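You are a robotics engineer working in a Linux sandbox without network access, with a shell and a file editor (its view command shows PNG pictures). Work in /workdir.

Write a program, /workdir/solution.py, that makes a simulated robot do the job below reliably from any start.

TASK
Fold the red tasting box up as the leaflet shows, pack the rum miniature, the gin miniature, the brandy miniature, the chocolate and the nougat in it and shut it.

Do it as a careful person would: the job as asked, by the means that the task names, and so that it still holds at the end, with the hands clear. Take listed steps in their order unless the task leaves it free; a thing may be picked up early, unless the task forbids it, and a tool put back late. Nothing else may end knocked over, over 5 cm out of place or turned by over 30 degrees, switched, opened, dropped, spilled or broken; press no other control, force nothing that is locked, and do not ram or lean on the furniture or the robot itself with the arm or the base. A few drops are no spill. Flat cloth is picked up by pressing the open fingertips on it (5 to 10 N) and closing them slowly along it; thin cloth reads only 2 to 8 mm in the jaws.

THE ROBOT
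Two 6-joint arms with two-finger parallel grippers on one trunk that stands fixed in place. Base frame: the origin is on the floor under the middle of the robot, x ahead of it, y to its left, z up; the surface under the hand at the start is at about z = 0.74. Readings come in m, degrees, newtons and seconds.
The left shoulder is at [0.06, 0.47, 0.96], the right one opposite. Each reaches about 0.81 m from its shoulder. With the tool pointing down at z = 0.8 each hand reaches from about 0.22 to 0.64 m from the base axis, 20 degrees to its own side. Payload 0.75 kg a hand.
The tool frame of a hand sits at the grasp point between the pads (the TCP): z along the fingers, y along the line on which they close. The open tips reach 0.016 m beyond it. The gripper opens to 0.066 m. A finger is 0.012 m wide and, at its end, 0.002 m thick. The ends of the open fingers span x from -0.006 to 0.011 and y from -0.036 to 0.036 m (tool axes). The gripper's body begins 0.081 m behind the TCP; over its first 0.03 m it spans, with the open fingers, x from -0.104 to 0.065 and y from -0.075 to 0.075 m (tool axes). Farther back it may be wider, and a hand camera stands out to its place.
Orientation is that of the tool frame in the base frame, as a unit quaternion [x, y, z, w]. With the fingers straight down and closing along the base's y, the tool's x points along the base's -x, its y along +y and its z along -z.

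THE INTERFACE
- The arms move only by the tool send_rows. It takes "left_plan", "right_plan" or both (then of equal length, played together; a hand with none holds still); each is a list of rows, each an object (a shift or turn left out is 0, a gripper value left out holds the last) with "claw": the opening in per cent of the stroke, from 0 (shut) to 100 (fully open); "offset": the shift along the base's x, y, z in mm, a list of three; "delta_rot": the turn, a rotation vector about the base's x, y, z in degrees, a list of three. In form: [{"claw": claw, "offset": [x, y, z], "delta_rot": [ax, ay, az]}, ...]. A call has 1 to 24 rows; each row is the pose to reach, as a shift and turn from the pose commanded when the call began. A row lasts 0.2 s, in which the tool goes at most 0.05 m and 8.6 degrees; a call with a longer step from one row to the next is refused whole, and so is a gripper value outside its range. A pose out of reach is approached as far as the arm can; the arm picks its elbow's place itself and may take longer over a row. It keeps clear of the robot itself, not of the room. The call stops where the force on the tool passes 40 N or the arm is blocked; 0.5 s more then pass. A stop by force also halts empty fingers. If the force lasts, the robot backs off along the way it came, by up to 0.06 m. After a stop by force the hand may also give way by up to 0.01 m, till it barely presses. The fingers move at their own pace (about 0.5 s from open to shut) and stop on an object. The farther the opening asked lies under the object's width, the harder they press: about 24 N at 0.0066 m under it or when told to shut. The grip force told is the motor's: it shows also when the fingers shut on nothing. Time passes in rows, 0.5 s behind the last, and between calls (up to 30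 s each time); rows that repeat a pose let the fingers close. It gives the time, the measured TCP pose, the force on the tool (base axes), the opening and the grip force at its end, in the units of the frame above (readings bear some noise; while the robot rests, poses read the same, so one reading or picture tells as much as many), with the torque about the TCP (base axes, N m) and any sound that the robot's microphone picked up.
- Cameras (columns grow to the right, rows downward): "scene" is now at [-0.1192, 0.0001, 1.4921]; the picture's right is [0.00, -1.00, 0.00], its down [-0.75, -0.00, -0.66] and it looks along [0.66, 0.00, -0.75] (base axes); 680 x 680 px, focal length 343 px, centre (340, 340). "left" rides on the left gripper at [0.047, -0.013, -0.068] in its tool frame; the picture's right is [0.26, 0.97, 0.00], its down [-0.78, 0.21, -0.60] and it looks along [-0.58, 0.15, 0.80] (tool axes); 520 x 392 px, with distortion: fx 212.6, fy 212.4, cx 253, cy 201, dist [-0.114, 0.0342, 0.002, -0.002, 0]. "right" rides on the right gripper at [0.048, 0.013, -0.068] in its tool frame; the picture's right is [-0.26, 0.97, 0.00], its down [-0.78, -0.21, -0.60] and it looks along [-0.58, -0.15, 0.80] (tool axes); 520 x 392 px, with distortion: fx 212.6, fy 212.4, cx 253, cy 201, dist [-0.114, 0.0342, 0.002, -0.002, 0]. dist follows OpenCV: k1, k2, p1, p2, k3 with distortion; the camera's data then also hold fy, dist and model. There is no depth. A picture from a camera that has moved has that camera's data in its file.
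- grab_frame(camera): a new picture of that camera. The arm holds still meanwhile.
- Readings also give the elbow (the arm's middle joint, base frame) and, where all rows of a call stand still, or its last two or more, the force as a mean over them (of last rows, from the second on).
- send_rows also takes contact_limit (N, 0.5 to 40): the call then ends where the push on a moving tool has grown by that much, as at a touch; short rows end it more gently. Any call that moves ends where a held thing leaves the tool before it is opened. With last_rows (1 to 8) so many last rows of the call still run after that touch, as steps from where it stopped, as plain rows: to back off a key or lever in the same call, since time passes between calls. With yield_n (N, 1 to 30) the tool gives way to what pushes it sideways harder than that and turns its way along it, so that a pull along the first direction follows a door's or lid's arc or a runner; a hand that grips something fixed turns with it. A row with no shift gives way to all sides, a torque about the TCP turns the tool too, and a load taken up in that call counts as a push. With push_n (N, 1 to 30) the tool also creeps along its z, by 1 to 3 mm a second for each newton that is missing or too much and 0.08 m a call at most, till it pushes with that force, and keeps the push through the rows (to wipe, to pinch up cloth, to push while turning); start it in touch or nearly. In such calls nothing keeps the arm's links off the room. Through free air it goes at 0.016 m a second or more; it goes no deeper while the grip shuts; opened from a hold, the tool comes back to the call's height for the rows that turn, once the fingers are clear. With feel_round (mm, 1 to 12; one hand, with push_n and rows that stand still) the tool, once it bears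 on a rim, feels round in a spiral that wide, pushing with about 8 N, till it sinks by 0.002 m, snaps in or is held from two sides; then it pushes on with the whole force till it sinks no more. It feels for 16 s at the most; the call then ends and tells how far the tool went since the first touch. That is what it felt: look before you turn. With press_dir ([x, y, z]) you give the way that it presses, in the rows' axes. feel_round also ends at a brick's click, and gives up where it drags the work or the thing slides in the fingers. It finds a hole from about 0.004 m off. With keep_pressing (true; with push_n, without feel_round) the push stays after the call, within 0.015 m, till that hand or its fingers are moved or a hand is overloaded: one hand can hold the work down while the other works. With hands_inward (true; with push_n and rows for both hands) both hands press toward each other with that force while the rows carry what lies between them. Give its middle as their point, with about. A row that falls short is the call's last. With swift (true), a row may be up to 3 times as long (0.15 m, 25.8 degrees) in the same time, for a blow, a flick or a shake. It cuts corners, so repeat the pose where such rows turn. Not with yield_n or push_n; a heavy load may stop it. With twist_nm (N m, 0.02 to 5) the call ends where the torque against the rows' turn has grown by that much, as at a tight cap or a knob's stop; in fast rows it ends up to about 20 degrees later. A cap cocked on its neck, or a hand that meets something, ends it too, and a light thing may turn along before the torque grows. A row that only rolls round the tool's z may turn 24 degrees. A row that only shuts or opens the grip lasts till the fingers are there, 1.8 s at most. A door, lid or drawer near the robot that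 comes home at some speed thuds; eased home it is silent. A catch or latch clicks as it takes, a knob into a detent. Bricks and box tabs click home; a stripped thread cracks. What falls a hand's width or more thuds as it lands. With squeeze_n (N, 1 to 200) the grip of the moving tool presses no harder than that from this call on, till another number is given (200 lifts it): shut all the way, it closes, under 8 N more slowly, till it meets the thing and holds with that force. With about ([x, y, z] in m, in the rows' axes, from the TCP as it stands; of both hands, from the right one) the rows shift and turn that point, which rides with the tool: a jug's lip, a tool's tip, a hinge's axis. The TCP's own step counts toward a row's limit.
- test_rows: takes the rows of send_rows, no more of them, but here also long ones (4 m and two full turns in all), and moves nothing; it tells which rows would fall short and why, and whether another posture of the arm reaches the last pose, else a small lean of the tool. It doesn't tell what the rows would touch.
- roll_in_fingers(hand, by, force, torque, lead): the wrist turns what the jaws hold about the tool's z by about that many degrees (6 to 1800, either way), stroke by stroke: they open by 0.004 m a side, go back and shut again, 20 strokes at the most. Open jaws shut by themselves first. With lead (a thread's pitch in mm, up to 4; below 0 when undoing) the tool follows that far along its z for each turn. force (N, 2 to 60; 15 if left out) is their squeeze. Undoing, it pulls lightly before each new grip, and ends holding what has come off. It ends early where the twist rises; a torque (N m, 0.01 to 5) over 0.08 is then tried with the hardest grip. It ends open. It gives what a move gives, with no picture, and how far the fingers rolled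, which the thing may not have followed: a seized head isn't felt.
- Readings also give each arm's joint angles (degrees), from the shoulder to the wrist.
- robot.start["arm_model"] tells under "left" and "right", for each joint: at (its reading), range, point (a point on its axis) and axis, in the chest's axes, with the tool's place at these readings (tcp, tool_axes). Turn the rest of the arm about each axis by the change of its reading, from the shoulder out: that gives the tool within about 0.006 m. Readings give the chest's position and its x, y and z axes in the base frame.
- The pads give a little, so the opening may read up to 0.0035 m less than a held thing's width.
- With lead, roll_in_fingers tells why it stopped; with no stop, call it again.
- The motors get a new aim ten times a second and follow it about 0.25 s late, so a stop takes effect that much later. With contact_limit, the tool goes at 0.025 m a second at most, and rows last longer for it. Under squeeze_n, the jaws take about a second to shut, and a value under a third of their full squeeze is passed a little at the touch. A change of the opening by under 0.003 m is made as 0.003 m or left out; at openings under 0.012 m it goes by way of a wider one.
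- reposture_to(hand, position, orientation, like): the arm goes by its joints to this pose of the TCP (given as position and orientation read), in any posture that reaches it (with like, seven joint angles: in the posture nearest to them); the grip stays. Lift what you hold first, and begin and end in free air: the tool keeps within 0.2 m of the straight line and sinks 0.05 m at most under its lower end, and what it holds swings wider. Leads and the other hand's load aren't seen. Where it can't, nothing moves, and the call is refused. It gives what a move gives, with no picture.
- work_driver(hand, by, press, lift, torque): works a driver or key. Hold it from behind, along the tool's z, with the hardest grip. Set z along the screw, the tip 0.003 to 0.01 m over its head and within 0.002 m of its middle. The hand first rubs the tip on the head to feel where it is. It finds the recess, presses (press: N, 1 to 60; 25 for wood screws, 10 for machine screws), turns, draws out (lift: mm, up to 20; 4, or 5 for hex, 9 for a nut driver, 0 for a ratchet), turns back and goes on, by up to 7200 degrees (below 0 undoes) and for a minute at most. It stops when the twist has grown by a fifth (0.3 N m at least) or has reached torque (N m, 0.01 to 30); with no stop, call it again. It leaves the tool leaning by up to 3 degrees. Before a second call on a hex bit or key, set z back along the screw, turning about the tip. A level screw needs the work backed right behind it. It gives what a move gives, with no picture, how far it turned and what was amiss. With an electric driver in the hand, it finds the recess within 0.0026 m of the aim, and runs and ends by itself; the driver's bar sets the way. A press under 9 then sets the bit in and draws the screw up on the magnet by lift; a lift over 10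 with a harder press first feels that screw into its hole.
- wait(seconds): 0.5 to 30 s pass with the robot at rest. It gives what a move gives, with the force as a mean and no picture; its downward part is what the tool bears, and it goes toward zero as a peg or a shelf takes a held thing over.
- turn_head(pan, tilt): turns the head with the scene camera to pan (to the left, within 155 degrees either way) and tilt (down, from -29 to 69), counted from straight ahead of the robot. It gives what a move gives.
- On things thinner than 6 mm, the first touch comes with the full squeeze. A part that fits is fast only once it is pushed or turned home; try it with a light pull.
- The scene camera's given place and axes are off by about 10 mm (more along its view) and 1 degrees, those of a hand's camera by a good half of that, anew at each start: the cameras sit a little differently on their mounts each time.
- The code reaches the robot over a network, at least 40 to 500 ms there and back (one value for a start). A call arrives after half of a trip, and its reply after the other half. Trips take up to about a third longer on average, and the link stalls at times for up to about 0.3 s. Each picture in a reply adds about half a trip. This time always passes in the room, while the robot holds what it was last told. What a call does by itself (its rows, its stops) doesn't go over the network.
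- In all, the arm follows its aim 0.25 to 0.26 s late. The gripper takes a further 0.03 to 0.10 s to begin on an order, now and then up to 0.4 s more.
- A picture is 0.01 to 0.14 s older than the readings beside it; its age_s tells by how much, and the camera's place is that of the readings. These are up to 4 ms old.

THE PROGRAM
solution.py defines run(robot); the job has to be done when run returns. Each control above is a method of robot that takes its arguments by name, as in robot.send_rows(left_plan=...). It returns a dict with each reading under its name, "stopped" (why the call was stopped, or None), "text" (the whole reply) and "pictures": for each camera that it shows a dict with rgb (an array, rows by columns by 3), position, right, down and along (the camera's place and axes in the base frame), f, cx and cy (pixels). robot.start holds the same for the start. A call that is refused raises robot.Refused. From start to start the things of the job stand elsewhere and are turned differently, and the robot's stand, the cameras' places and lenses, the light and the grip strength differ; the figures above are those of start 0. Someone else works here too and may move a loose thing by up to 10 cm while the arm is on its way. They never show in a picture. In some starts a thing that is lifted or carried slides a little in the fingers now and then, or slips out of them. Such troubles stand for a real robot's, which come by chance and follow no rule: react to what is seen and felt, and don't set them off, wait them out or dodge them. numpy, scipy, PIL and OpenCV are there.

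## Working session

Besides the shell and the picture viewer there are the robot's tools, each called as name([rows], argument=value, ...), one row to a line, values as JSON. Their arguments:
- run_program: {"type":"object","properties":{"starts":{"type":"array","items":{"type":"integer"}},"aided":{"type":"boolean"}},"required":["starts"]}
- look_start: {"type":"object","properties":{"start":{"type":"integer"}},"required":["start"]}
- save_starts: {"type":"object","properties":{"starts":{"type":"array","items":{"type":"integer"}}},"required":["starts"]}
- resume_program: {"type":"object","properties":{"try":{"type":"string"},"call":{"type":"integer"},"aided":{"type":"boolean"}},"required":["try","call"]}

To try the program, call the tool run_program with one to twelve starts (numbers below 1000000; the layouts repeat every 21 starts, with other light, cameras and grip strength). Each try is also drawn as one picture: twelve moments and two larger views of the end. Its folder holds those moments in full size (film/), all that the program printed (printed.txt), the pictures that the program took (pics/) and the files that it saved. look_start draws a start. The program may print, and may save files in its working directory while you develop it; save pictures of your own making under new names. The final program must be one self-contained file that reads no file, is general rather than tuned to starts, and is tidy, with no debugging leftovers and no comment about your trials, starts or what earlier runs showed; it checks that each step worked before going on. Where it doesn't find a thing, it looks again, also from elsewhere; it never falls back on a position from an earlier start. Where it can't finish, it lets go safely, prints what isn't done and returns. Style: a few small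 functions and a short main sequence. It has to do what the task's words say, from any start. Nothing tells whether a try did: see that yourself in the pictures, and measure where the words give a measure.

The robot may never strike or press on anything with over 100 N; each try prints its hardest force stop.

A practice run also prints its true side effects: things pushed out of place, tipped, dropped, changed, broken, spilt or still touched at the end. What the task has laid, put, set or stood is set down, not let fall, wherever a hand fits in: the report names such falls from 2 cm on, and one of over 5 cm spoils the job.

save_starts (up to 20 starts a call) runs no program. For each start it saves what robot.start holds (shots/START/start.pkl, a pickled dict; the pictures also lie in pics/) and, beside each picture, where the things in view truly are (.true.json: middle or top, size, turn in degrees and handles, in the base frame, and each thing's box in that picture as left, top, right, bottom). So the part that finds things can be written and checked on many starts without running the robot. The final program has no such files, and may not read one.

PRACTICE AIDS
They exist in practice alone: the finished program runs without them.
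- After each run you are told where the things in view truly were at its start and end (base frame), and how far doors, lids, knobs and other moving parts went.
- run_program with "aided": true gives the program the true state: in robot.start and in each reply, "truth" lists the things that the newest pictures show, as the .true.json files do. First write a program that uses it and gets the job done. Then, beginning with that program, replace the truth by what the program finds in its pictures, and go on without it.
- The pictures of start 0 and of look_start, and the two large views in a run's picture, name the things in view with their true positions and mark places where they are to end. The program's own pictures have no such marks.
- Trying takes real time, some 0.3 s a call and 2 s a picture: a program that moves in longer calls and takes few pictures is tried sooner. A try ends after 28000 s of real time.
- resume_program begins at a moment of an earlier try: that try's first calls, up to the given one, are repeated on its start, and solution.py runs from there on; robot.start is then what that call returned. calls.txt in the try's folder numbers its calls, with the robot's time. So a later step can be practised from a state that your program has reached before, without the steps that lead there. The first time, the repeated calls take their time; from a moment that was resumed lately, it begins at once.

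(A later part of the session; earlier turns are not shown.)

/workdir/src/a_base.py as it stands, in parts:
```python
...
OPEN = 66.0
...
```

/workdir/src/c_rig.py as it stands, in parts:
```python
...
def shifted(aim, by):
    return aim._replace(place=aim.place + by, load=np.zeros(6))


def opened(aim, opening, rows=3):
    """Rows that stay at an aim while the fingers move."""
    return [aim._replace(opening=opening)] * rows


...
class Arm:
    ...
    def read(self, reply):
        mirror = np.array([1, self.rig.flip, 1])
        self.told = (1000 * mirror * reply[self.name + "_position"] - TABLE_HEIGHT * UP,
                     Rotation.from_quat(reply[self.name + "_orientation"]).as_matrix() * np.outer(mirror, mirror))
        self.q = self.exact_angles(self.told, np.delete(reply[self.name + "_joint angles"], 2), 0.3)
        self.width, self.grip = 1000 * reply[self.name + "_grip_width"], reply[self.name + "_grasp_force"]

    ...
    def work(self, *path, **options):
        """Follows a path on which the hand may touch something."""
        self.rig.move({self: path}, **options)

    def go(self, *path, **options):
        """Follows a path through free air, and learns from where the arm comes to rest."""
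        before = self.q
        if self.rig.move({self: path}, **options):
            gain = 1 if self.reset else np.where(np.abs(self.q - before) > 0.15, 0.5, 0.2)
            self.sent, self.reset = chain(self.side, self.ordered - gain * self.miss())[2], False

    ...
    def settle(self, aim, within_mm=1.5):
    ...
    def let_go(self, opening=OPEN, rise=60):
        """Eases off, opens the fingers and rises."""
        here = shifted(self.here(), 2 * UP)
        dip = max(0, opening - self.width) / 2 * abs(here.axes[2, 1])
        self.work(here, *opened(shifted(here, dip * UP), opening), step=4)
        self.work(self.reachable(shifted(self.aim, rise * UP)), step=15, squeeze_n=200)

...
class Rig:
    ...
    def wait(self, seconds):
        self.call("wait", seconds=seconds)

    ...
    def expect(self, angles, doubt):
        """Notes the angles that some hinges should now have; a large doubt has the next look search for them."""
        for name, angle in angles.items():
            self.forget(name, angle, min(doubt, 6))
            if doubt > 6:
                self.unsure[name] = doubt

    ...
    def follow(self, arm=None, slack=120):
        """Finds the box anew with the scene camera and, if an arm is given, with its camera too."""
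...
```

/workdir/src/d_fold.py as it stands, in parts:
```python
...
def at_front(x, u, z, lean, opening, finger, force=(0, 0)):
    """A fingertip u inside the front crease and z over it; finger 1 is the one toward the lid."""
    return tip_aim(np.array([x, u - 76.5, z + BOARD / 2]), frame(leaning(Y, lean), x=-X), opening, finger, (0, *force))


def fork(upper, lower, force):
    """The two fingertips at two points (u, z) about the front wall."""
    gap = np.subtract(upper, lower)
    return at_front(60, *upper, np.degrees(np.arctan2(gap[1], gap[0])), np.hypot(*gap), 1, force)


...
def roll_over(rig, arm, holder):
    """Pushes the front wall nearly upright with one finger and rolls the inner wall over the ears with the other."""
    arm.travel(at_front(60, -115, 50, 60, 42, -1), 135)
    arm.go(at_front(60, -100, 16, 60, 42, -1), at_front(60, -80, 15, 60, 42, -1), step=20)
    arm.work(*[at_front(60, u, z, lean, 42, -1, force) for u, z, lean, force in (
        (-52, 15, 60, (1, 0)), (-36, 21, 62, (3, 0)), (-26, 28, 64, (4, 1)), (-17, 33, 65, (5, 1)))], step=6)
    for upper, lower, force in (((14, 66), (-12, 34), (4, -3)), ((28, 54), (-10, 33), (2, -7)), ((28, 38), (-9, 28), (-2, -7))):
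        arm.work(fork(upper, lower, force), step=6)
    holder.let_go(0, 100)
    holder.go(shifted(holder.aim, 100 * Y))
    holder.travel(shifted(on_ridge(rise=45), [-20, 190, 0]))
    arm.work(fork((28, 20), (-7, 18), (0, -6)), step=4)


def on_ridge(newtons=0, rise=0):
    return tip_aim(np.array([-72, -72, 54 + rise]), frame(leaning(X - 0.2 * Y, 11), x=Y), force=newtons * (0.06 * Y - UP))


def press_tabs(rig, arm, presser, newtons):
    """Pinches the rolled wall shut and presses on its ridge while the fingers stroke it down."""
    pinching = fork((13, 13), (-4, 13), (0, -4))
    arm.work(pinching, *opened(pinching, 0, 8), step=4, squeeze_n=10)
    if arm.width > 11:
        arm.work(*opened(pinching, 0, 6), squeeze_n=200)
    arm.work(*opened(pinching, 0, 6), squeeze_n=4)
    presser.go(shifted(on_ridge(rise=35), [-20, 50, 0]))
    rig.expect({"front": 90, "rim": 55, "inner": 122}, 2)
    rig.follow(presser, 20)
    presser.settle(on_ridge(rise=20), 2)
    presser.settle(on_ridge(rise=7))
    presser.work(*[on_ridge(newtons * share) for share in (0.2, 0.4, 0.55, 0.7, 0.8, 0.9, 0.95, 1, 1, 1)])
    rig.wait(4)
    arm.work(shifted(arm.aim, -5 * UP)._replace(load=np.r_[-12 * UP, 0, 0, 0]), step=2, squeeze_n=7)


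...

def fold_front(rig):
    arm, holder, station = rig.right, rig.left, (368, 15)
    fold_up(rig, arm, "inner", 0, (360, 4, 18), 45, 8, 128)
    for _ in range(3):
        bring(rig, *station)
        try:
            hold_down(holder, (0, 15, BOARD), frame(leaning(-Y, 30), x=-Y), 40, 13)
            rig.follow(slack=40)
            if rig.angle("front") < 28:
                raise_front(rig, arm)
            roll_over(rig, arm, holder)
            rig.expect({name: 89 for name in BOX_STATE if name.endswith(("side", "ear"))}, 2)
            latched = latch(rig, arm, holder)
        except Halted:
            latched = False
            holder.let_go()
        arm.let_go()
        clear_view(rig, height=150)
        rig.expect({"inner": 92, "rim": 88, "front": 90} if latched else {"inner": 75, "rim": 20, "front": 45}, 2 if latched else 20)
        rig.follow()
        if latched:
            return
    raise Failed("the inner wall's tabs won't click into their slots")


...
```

```bash
cd /workdir && for s in 0 9 13 1 2; do echo "== $s"; ./t5 080_start$s | grep -E "press_tabs" | sed -E 's/<latch//; s/ ns[0-9].* \|/ |/' | cut -c1-140; done
```

```text
== 0
433 press_tabs R[64 -69 20] e[4 3 5] F[-3 -5 1] w28.9 g8 | fr90 ri8 in140 | 379 12 0 2
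434 press_tabs R[64 -69 20] e[4 3 5] F[-2 -2 0] w17.8 g17 | fr91 ri31 in132 | 379 17 0 1
435 press_tabs R[64 -67 20] e[4 4 5] F[0 -1 0] w18.1 g5 | fr90 ri32 in131 | 379 18 0 2
436 press_tabs L[-90 -25 96] e[1 -3 7] F[-2 5 0] | fr90 ri32 in131 ba1 | 379 18 0 2
441 press_tabs L[-71 -75 58] e[1 -3 4] F[-2 3 33] | fr90 ri32 in130 | 379 18 -1 
442 wait<press_tabs R[58 -68 19] e[4 4 4] F[-2 -2 0] w17.8 g4 L[-71 -75 58] e[1 -3 4] F[-2 2 32] | fr90 ri32 in130 | 379 18 -1 
443 press_tabs R[59 -69 16] e[4 3 7] F[0 0 9] w17.0 g5 | fr90 ri36 in129 | 379 18 -1 
446 press_tabs R[66 -66 23] e[6 6 8] F[2 2 6] w16.6 g8 | fr90 ri39 in123 | 382 20 0 
447 press_tabs R[66 -67 22] e[6 5 8] F[1 1 3] w10.0 g15 | fr91 ri52 in123 | 382 22 0 
448 press_tabs R[66 -67 22] e[6 5 8] F[-2 -4 3] w10.7 g6 | fr90 ri53 in121 | 382 22 0 
449 press_tabs L[-88 -24 93] e[4 -2 4] F[2 -6 -1] | fr90 ri53 in121 | 382 22 0 
455 press_tabs L[-73 -70 54] e[-1 2 0] F[-3 5 36] | fr90 ri84 in97 | 382 22 0 !! heard: click, click
456 wait<press_tabs R[66 -72 21] e[7 3 6] F[2 1 2] w9.6 g2 L[-72 -70 53] e[0 2 -1] F[-3 6 36] | fr90 ri91 in90 | 382 22 0 
457 press_tabs R[65 -72 16] e[7 3 7] F[2 2 9] w9.6 g8 | fr90 ri92 in89 | 382 22 0 
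== 9
384 press_tabs R[59 -72 12] e[-1 0 -3] F[-1 -2 3] w31.1 g8 | fr90 ri8 in137 ba-1 nfe90 fs88 ffe90 | 373 -1 -2 2
385 press_tabs R[60 -73 12] e[0 -1 -3] F[3 1 5] w12.8 g22 | fr91 ri45 in127 | 373 7 -1 
386 press_tabs R[60 -72 12] e[0 0 -3] F[-2 -5 4] w14.1 g5 | fr90 ri47 in124 | 373 7 -1 
387 press_tabs L[-92 -21 88] e[0 1 -1] F[-2 6 0] | fr90 ri47 in124 | 373 7 -1 
393 press_tabs L[-72 -71 54] e[0 1 0] F[0 -1 29] | fr90 ri64 in111 | 373 7 -1 
394 wait<press_tabs L[-72 -71 54] e[0 1 0] F[-2 0 31] R[59 -71 11] e[0 0 -4] F[1 -2 4] w13.0 g3 | fr90 ri70 in104 | 373 7 -1 
395 press_tabs R[59 -72 7] e[1 -1 -2] F[0 -2 11] w13.4 g8 | fr90 ri70 in104 | 373 7 -1 
398 press_tabs R[60 -74 12] e[0 -2 -3] F[-5 -6 5] w8.4 g12 | fr90 ri60 in120 | 372 6 -1 
399 press_tabs R[60 -74 12] e[0 -2 -3] F[-5 -6 4] w8.4 g11 | fr90 ri60 in120 | 372 6 -1 
400 press_tabs L[-91 -21 88] e[1 1 -1] F[2 -6 -1] | fr90 ri60 in120 | 372 6 -1 
407 press_tabs L[-72 -71 54] e[0 1 0] F[-2 1 34] | fr90 ri66 in114 | 373 7 -1 
408 wait<press_tabs L[-71 -71 53] e[0 1 -1] F[-4 7 34] R[62 -73 10] e[1 -2 -4] F[-2 -3 2] w8.6 g12 | fr90 ri73 in107 | 373 6 -1 
409 press_tabs R[62 -73 9] e[1 -2 -1] F[-6 -7 18] w8.8 g13 | fr90 ri85 in96 | 373 6 -1 !! heard: click, click
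== 13
353 press_tabs R[57 -73 11] e[-3 -1 -4] F[-5 -4 2] w29.2 g8 | fr90 ri8 in140 ba-1 nfe90 fs90 ffe90 | 368 15 0 1
354 press_tabs R[58 -73 10] e[-2 -1 -5] F[-1 -1 2] w18.2 g20 | fr91 ri33 in132 nfe90 fs90 ffe90 | 369 20 0 
355 press_tabs R[59 -72 10] e[-1 0 -4] F[2 2 4] w16.3 g5 | fr91 ri40 in128 nfe90 fs90 ffe90 | 369 21 0 
356 press_tabs L[-92 -20 89] e[0 2 0] F[-2 5 0] | fr91 ri40 in128 | 369 21 0 
361 press_tabs L[-71 -72 55] e[1 0 1] F[0 2 32] | fr90 ri43 in126 ba-1 | 369 21 0 1
362 wait<press_tabs L[-71 -72 55] e[1 0 1] F[-1 3 32] R[59 -69 10] e[-1 -2 -5] F[1 0 0] w15.4 g2 | fr90 ri47 in124 ba-1 | 369 21 0 1
363 press_tabs R[58 -71 4] e[-2 -3 -6] F[-3 -3 10] w12.2 g5 | fr90 ri55 in121 ba-1 | 369 21 0 
366 press_tabs R[61 -76 10] e[1 -4 -4] F[0 -1 5] w8.7 g9 | fr90 ri59 in120 | 370 18 0 
367 press_tabs R[61 -76 10] e[1 -4 -4] F[-1 -1 6] w9.0 g5 | fr90 ri60 in120 | 370 18 0 
368 press_tabs L[-92 -21 89] e[0 1 0] F[2 -5 -1] | fr90 ri60 in119 | 370 18 0 
373 press_tabs L[-73 -70 52] e[-1 2 -2] F[-2 7 34] | fr90 ri80 in100 | 370 17 0 !! heard: click, click
374 wait<press_tabs L[-73 -70 51] e[-1 1 -3] F[-3 6 34] R[61 -72 9] e[1 -5 -6] F[0 0 2] w9.2 g5 | fr90 ri82 in98 | 370 17 0 
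375 press_tabs R[61 -72 4] e[1 -5 -6] F[0 1 12] w9.4 g6 | fr90 ri85 in96 | 370 17 0 
== 1
372 press_tabs R[65 -68 20] e[4 4 6] F[-1 -2 1] w25.5 g9 | fr90 ri13 in139 | 372 4 0 1
373 press_tabs R[64 -69 20] e[4 3 6] F[-2 -3 0] w13.3 g22 | fr91 ri41 in129 | 372 10 -1 1
374 press_tabs R[63 -68 20] e[3 4 5] F[-3 -2 0] w14.3 g4 | fr90 ri42 in127 | 372 10 -1 1
375 press_tabs L[-89 -25 96] e[3 -2 7] F[-2 5 1] | fr90 ri42 in127 ba1 | 372 10 -1 1
381 press_tabs L[-72 -72 56] e[0 0 2] F[-3 6 32] | fr90 ri44 in125 | 372 11 -1 
382 wait<press_tabs L[-72 -72 55] e[0 0 1] F[-2 5 31] R[59 -71 18] e[3 3 4] F[0 -1 0] w13.5 g2 | fr90 ri48 in122 | 372 10 -1 
383 press_tabs R[59 -73 10] e[3 1 0] F[1 1 3] w9.4 g6 | fr90 ri78 in102 ba-1 | 372 10 -1 
== 2
392 press_tabs R[59 -72 13] e[-1 1 -2] F[-4 -6 2] w28.8 g7 | fr90 ri8 in140 nfe90 fs90 ffe90 | 374 12 1 1
393 press_tabs R[60 -71 12] e[0 1 -2] F[-6 -5 3] w14.3 g31 | fr91 ri40 in130 nfe90 fs90 ffe90 | 374 19 1 
394 press_tabs R[59 -70 12] e[-1 2 -3] F[2 2 6] w14.5 g6 | fr91 ri45 in126 nfe90 fs90 ffe90 | 374 20 1 
395 press_tabs L[-93 -21 88] e[-1 1 -1] F[-1 5 1] | fr91 ri45 in126 | 374 20 1 
401 press_tabs L[-72 -71 56] e[0 1 2] F[-2 3 32] | fr90 ri49 in124 | 374 20 1 
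402 wait<press_tabs L[-72 -70 55] e[0 2 1] F[0 0 32] R[60 -70 10] e[0 0 -4] F[1 0 2] w13.3 g1 | fr90 ri70 in105 | 374 20 1 
403 press_tabs R[60 -70 7] e[0 0 -3] F[2 3 10] w13.6 g8 | fr90 ri70 in105 | 374 20 1 
```

```bash
cd /workdir && python3 - <<'E'
p='src/d_fold.py'; s=open(p).read()
a=s.index("def press_tabs"); b=s.index("def fold_front")
s=s[:a]+'''def pinch_wall(arm):
    """Closes the fingers on the rolled wall, turning with the inner wall so that they don't have to slide on it."""
    arm.work(fork((29, 25), (-5, 12), (0, -4)), step=4)
    for upper in ((24, 22), (20, 18), (15, 14), (10, 12)):
        arm.work(*opened(fork(upper, (-3, 12), (0, -9)), 0, 4), step=2, swing=2, squeeze_n=200)
    arm.work(*opened(fork((10, 12), (-3, 12), (0, -3)), 0, 6), squeeze_n=5)


def press_tabs(rig, arm, presser, newtons):
    """Presses on the pinched wall's ridge while the fingers stroke it down, and then with both hands."""
    presser.go(shifted(on_ridge(rise=35), [-20, 50, 0]))
    rig.expect({"front": 90, "rim": 55, "inner": 122}, 2)
    rig.follow(presser, 20)
    presser.settle(on_ridge(rise=20), 2)
    presser.settle(on_ridge(rise=7))
    presser.work(*[on_ridge(newtons * share) for share in (0.2, 0.4, 0.55, 0.7, 0.8, 0.9, 0.95, 1, 1, 1)])
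    rig.wait(4)
    arm.work(at_front(60, 3.5, 7, 0, 0, 0, (0, -12)), step=2, squeeze_n=7)
    arm.work(*opened(at_front(60, 4, 14, 0, 0, 0), 26), squeeze_n=200)
    arm.work(at_front(60, 4, 62, 0, 26, 0), *opened(at_front(60, 4, 62, 0, 0, 0), 3))
    arm.settle(at_front(60, 4, 58, 0, 3, 0))
    arm.work(*[at_front(60, 4, 50, 0, 3, 0, (0, -f)) for f in (5, 12, 18, 20)], step=4)
    rig.wait(3)


def latch(rig, arm, presser):
    """Presses ever harder till the tabs click; the first press may do no more than break the rim's crease in."""
    clicks = rig.clicks
    for newtons in (26, 29, 31):
        with suppress(Halted):
            pinch_wall(arm)
            press_tabs(rig, arm, presser, newtons)
        arm.let_go(OPEN, 20)
        presser.work(on_ridge(rise=10), shifted(on_ridge(rise=45), [-20, 190, 0]))
        if rig.clicks > clicks:
            return True
        arm.work(fork((45, 55), (-15, 50), (0, 0)), fork((38, 30), (-12, 20), (0, 0)), step=10)
    return False


'''+s[b:]
s=s.replace('''    arm.work(fork((28, 20), (-7, 18), (0, -6)), step=4)
''','')
open(p,'w').write(s)
E
./mk 'D.resume=([80],4)' 'D.stop_after=4'
```

```text
(no output)
```

resume_program(try="080_start5", call=288, aided=true)

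```text
start 5: the program ran to its end; ended at 941 s after 104 calls; force stops 0; side effects: none; picture: runs/081_start5/film.png
truly, at the start (base frame, m): red tasting box middle [0.446, -0.106, 0.741], turned 9.0 degrees; rum miniature middle [0.483, -0.345, 0.75], turned 98.0 degrees; red tasting box inside top [0.446, -0.104, 0.743], turned 9.0 degrees; gin miniature middle [0.356, -0.429, 0.75], turned -160.0 degrees; brandy miniature middle [0.618, -0.385, 0.75], turned -114.0 degrees; chocolate middle [0.573, 0.247, 0.749], turned 84.0 degrees; nougat middle [0.37, 0.284, 0.749], turned 143.0 degrees; red tasting box left front ear middle [0.339, -0.227, 0.741], turned to -0.0 degrees (shut 90.0, open 0.0); red tasting box left lid wing middle [0.301, 0.072, 0.741], turned to 0.0 degrees (shut 90.0, open 0.0); red tasting box lid middle [0.415, 0.088, 0.741], turned to 0.0 degrees (shut 90.0, open 0.0); red tasting box inner wall middle [0.471, -0.259, 0.741], turned to -0.0 degrees (shut 90.0, open 0.0); red tasting box wall top middle [0.467, -0.233, 0.741], turned to -0.0 degrees (shut 90.0, open 0.0); red tasting box lid flap middle [0.4, 0.178, 0.741], turned to 0.0 degrees (shut 90.0, open 0.0); red tasting box left back ear middle [0.306, -0.027, 0.741], turned to 0.0 degrees (shut 90.0, open 0.0); red tasting box front wall middle [0.462, -0.206, 0.741], turned to -0.0 degrees (shut 90.0, open 0.0); red tasting box back wall middle [0.43, -0.007, 0.741], turned to -0.0 degrees (shut 90.0, open 0.0)
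truly, at the end (base frame, m): red tasting box middle [0.37, 0.018, 0.742], turned -1.0 degrees; rum miniature middle [0.441, -0.431, 0.75], turned 1.0 degrees; red tasting box inside top [0.37, 0.02, 0.743], turned -1.0 degrees; gin miniature middle [0.356, -0.429, 0.75], turned -160.0 degrees; brandy miniature middle [0.564, -0.428, 0.75], turned 0.0 degrees; chocolate middle [0.406, 0.431, 0.749], turned 90.0 degrees; nougat middle [0.328, 0.423, 0.749], turned 91.0 degrees; red tasting box lid flap middle [0.378, 0.305, 0.742], turned to 0.1 degrees (shut 90.0, open 0.0); red tasting box lid middle [0.375, 0.214, 0.741], turned to -0.0 degrees (shut 90.0, open 0.0); red tasting box left lid wing middle [0.26, 0.22, 0.742], turned to 0.1 degrees (shut 90.0, open 0.0); red tasting box right lid wing middle [0.491, 0.214, 0.742], turned to 0.2 degrees (shut 90.0, open 0.0); red tasting box back wall middle [0.373, 0.119, 0.742], turned to 0.0 degrees (shut 90.0, open 0.0); red tasting box left back ear middle [0.298, 0.095, 0.765], turned to 87.1 degrees (shut 90.0, open 0.0); red tasting box right back ear middle [0.447, 0.09, 0.765], turned to 87.8 degrees (shut 90.0, open 0.0); red tasting box wall top middle [0.369, -0.055, 0.79], turned to 89.6 degrees (shut 90.0, open 0.0); red tasting box front wall middle [0.368, -0.059, 0.766], turned to 89.4 degrees (shut 90.0, open 0.0)
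truly, parts that move: red tasting box left front ear turns from 90 (shut) to 0 (open) degrees: -0 at the start, -3.9 to 149.8 on the way, 89.6 at the end; red tasting box left lid wing turns from 90 (shut) to 0 (open) degrees: 0 at the start, 0 to 0.1 on the way, 0.1 at the end; red tasting box lid turns from 90 (shut) to 0 (open) degrees: 0 at the start, 0 to 1.8 on the way, -0 at the end; red tasting box inner wall turns from 90 (shut) to 0 (open) degrees: -0 at the start, -0 to 131 on the way, 89.5 at the end; red tasting box wall top turns from 90 (shut) to 0 (open) degrees: -0 at the start, -0.9 to 91.1 on the way, 89.6 at the end; red tasting box lid flap turns from 90 (shut) to 0 (open) degrees: 0 at the start, 0 to 0.1 on the way, 0.1 at the end; red tasting box left back ear turns from 90 (shut) to 0 (open) degrees: 0 at the start, -4 to 149.7 on the way, 87.1 at the end; red tasting box front wall turns from 90 (shut) to 0 (open) degrees: -0 at the start, -0.8 to 90.6 on the way, 89.4 at the end
4@288 5@392 fr89 ri90 nbe87 fbe88 real 773s (moves 210 pics 10)
```

```bash
cd /workdir && ./t5 081_start5 348 440 | grep -v "FIT" | sed -E 's/<latch//; s/ ns[0-9].* \|/ |/' | head -50; echo; ./t5 080_start0 818 870 | sed -E 's/ fr[0-9/]+ ri[0-9/]+//; s/ in[0-9/]+//; s/ [nf]fe[0-9/]+//g; s/ [nf]s[0-9/]+//g'
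```

```text
352 ro R[60 -147 34] e[0 -1 0] F[-3 -2 3] w42.0 g0 | fr33 ri-1 in59 | 371 14 -1 
353 ro R[63 -87 55] e[2 -2 1] F[-4 -7 3] w42.3 g1 | fr61 ri2 in77 | 372 14 -1 
354 ro R[63 -78 49] e[3 -3 -2] F[0 -4 -1] w42.0 g0 | fr66 ri4 in92 | 372 14 -1 
355 ro R[62 -70 43] e[2 -2 -2] F[-2 -4 6] w42.3 g1 | fr75 ri6 in105 | 372 14 -1 
356 ro R[62 -68 35] e[2 -2 1] F[-5 -4 11] w39.7 g1 | fr79 ri7 in118 | 372 14 -1 
359 ro L[1 113 108] e[0 -1 -1] F[5 -2 -2] | fr81 ri7 in120 fs90 ffe89 | 372 14 -1 
362 pinch_wall R[60 -65 19] e[0 0 -1] F[1 1 6] w37.4 g1 | fr88 ri8 in131 nfe90 fs90 ffe90 | 371 13 -2 
363 pinch_wall R[61 -69 14] e[1 -3 -4] F[-4 -4 9] w13.6 g24 | fr91 ri42 in128 ba-2 nfe90 fs90 ffe90 | 371 16 -2 10
364 pinch_wall R[61 -70 13] e[1 -2 -4] F[-4 -4 8] w8.1 g24 | fr91 ri59 in121 ba-2 | 372 18 -2 14
365 pinch_wall R[60 -70 12] e[0 1 -2] F[-2 -2 8] w8.1 g24 | fr90 ri59 in120 ba-2 nfe90 fs90 ffe90 | 371 19 -1 7
366 pinch_wall R[60 -70 12] e[0 3 -1] F[-2 -2 8] w8.1 g24 | fr90 ri59 in120 | 371 18 -2 1
367 pinch_wall R[60 -71 12] e[0 2 -1] F[0 1 4] w8.7 g7 | fr90 ri60 in120 | 371 17 -2 
368 press_tabs L[-93 -21 91] e[-1 1 2] F[-2 6 0] | fr90 ri60 in120 | 371 17 -2 
374 press_tabs L[-72 -72 54] e[0 0 0] F[-2 1 29] | fr90 ri76 in104 | 371 17 -2 
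375 wait<press_tabs L[-72 -71 53] e[0 1 -1] F[-3 5 28] R[59 -72 11] e[1 2 -2] F[0 2 3] w9.0 g5 | fr90 ri82 in99 | 371 17 -2 !! heard: click, c
376 press_tabs R[59 -72 6] e[-1 1 -3] F[-3 -3 12] w9.6 g8 | fr90 ri91 in90 | 371 17 -2 
377 press_tabs R[61 -72 15] e[1 0 0] F[0 1 -2] w26.1 g0 | fr90 ri91 in90 | 371 17 -1 
378 press_tabs R[62 -71 64] e[2 1 1] F[2 3 -1] w2.3 g0 | fr90 ri91 in90 | 371 17 -1 
383 press_tabs R[61 -74 52] e[1 -1 0] F[-1 0 24] w2.0 g0 | fr90 ri91 in90 | 371 17 -1 
384 wait<press_tabs L[-72 -71 52] e[0 1 -2] F[-3 4 30] R[61 -74 52] e[1 -2 0] F[0 0 24] w2.0 g0 | fr90 ri91 in90 | 371 17 -1 
387 latch L[-92 116 100] e[0 -2 2] F[2 -5 -1] | fr89 ri90 in90 | 370 18 -1 

818 FIT s 456/479 box [389.7 14.4 0.6] err [1.7 -11.6 -0.4] ba40/39 fl82/81 nw83/80 fw83/83
824 swing_lid_over L[-86 258 92] e[-1 1 0] F[-2 1 2] w65.9 g0 | ba39 fl81 nw80 | 388 26 1 
827 swing_lid_over L[-82 17 148] e[-1 1 0] F[-1 6 -1] w65.9 g0 | ba90 li27 fl81 nw80 | 388 26 1 
828 swing_lid_over L[-81 15 147] e[0 -1 -1] F[-2 6 0] w65.9 g0 | ba90 li27 fl81 nw80 | 388 26 1 
829 swing_lid_over R[2 -139 89] e[0 -1 -2] F[3 2 -3] | ba90 li27 fl81 nw80 | 388 26 1 
830 swing_lid_over L[-80 4 135] e[1 -1 -1] F[-2 6 0] w65.9 g0 | ba90 li34 fl81 nw80 | 388 26 1 
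831 FIT s 142/175 box [387.8 14. 0.] err [-0.2 -12. -1.] ba90/90 li34/35 fl82/81 nw88/80 fw83
835 tuck_wings R[106 -6 123] e[6 -4 0] F[9 5 -1] L[-76 3 140] e[-3 -5 1] F[1 -5 -1] w48.1 g1 | ri90 li34 fl81 nw93 fw100 | 387 22 2 
836 tuck_wings R[106 -17 112] e[7 -6 -1] F[6 1 -2] L[-74 -6 127] e[-1 -2 -1] F[-4 6 1] w48.1 g1 | ri90 li41 fl81 nw98 fw98 | 387 22 2 
837 tuck_wings R[107 -27 97] e[7 -7 -2] F[1 -2 1] L[-74 -16 117] e[-1 -2 0] F[-2 5 2] w48.1 g1 | li48 fl81 nw98 fw96 | 387 21 2 
838 tuck_wings R[107 -34 81] e[8 -9 -4] F[3 -1 0] L[-74 -24 104] e[-1 -2 1] F[-4 8 3] w48.5 g2 | li56 fl82 nw98 fw93 | 386 22 3 
839 tuck_wings R[124 -85 136] e[2 2 -1] F[5 4 -2] L[-78 -25 98] e[3 0 -1] F[1 1 2] w65.9 g0 | li56 fl82 nw87 fw87 | 386 22 3 
840 FIT s 252/295 box [388.8 11.5 2.3] err [2.8 -10.5 -0.7] ba90 li57/56 fl82/82 nw90/87 fw87/87
843 tuck_flap R[29 -45 111] e[-1 -1 -2] F[6 6 1] w35.2 g0 | li59 fl82 nw87 fw87 | 386 22 3 
844 tuck_flap L[-82 5 139] e[0 -4 2] F[0 -6 -2] w65.9 g0 | li59 fl82 nw87 fw87 | 386 22 3 
847 tuck_flap L[31 104 36] e[1 1 0] F[-3 2 1] w50.0 g0 | ba90 li59 fl82 fw87 | 386 22 3 
848 FIT s 228/268 box [388.4 10.8 2.] err [2.4 -11.2 -1.] ba90/90 li57/59 fl82/82 nw90 fw87/87
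850 tuck_flap L[30 83 35] e[0 0 -2] F[-4 5 1] w50.0 g0 | ba90 li59 fl82 fw87 | 386 22 3 
851 tuck_flap R[29 -49 98] e[-1 0 -2] F[6 7 0] w35.2 g0 | ba90 li65 fl82 fw87 | 386 22 3 
852 tuck_flap R[30 -47 92] e[0 -1 -2] F[4 2 0] w25.5 g0 L[31 83 36] e[1 0 0] F[-4 7 1] w50.0 g0 | ba90 li68 fl109 fw87 | 386 22 3 
853 tuck_flap R[30 -53 64] e[0 1 -2] F[1 0 4] w26.3 g2 | ba90 li80 fl105 fw88 | 386 22 3 
854 tuck_flap R[28 -67 67] e[-2 0 -5] F[-4 -5 1] w45.1 g0 L[31 81 36] e[1 -2 0] F[-2 2 2] w50.0 g0 | ba90 li82 fl96 fw88 | 386 20 2 
855 tuck_flap R[29 -66 63] e[-1 2 13] F[-9 -9 26] w43.3 g0 | ba90 li83 fl95 fw88 | 386 20 2 
856 wait<tuck_flap R[29 -66 63] e[-1 2 12] F[-7 -8 27] w43.7 g0 | ba91 li83 fl95 fw88 | 386 20 2 
857 tuck_flap L[31 200 138] e[0 -2 2] F[5 -3 -1] w50.0 g0 | li83 fl95 nw88 fw88 | 386 20 2 
862 FIT s 232/276 box [387.9 40.6 1.4] err [1.9 20.6 -0.6] ba90/50 li88/48 fl88/82 nw90/82 fw87/83
862 FAILED shut the lid won't stay shut
ENDED the lid won't stay shut
```

```bash
cd /workdir && ls && cat mk && wc -l src/*.py
```

```text
__pycache__
cal.pkl
crops.py
dev.py
dry.py
dry2.py
err19.pkl
ffit.py
fold.py
j1.py
j2.py
j3.py
j4.py
kin.py
lay.py
lg.py
lib.py
m1.py
mk
old
pics
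probe1.py
probe2.py
q.py
rig.py
runs
sheet.py
shots
sm.py
solution.py
src
st.py
st2.py
start0
t1.py
t2.py
t3.py
t4
t5
tfit.py
tmpl.py
tr
v
vis.py
x1.py
#!/bin/sh
# ./mk [python lines appended] builds the dev version; ./mk final builds the clean one
cd /workdir
cat src/a_base.py src/b_see.py src/c_rig.py src/d_fold.py src/e_pack.py > solution.py
if [ "$1" != final ]; then cat src/dev.py >> solution.py; for l in "$@"; do echo "$l" >> solution.py; done; fi
python3 -m py_compile solution.py
  210 src/a_base.py
  231 src/b_see.py
  319 src/c_rig.py
  340 src/d_fold.py
  112 src/dev.py
  315 src/e_pack.py
 1527 total
```

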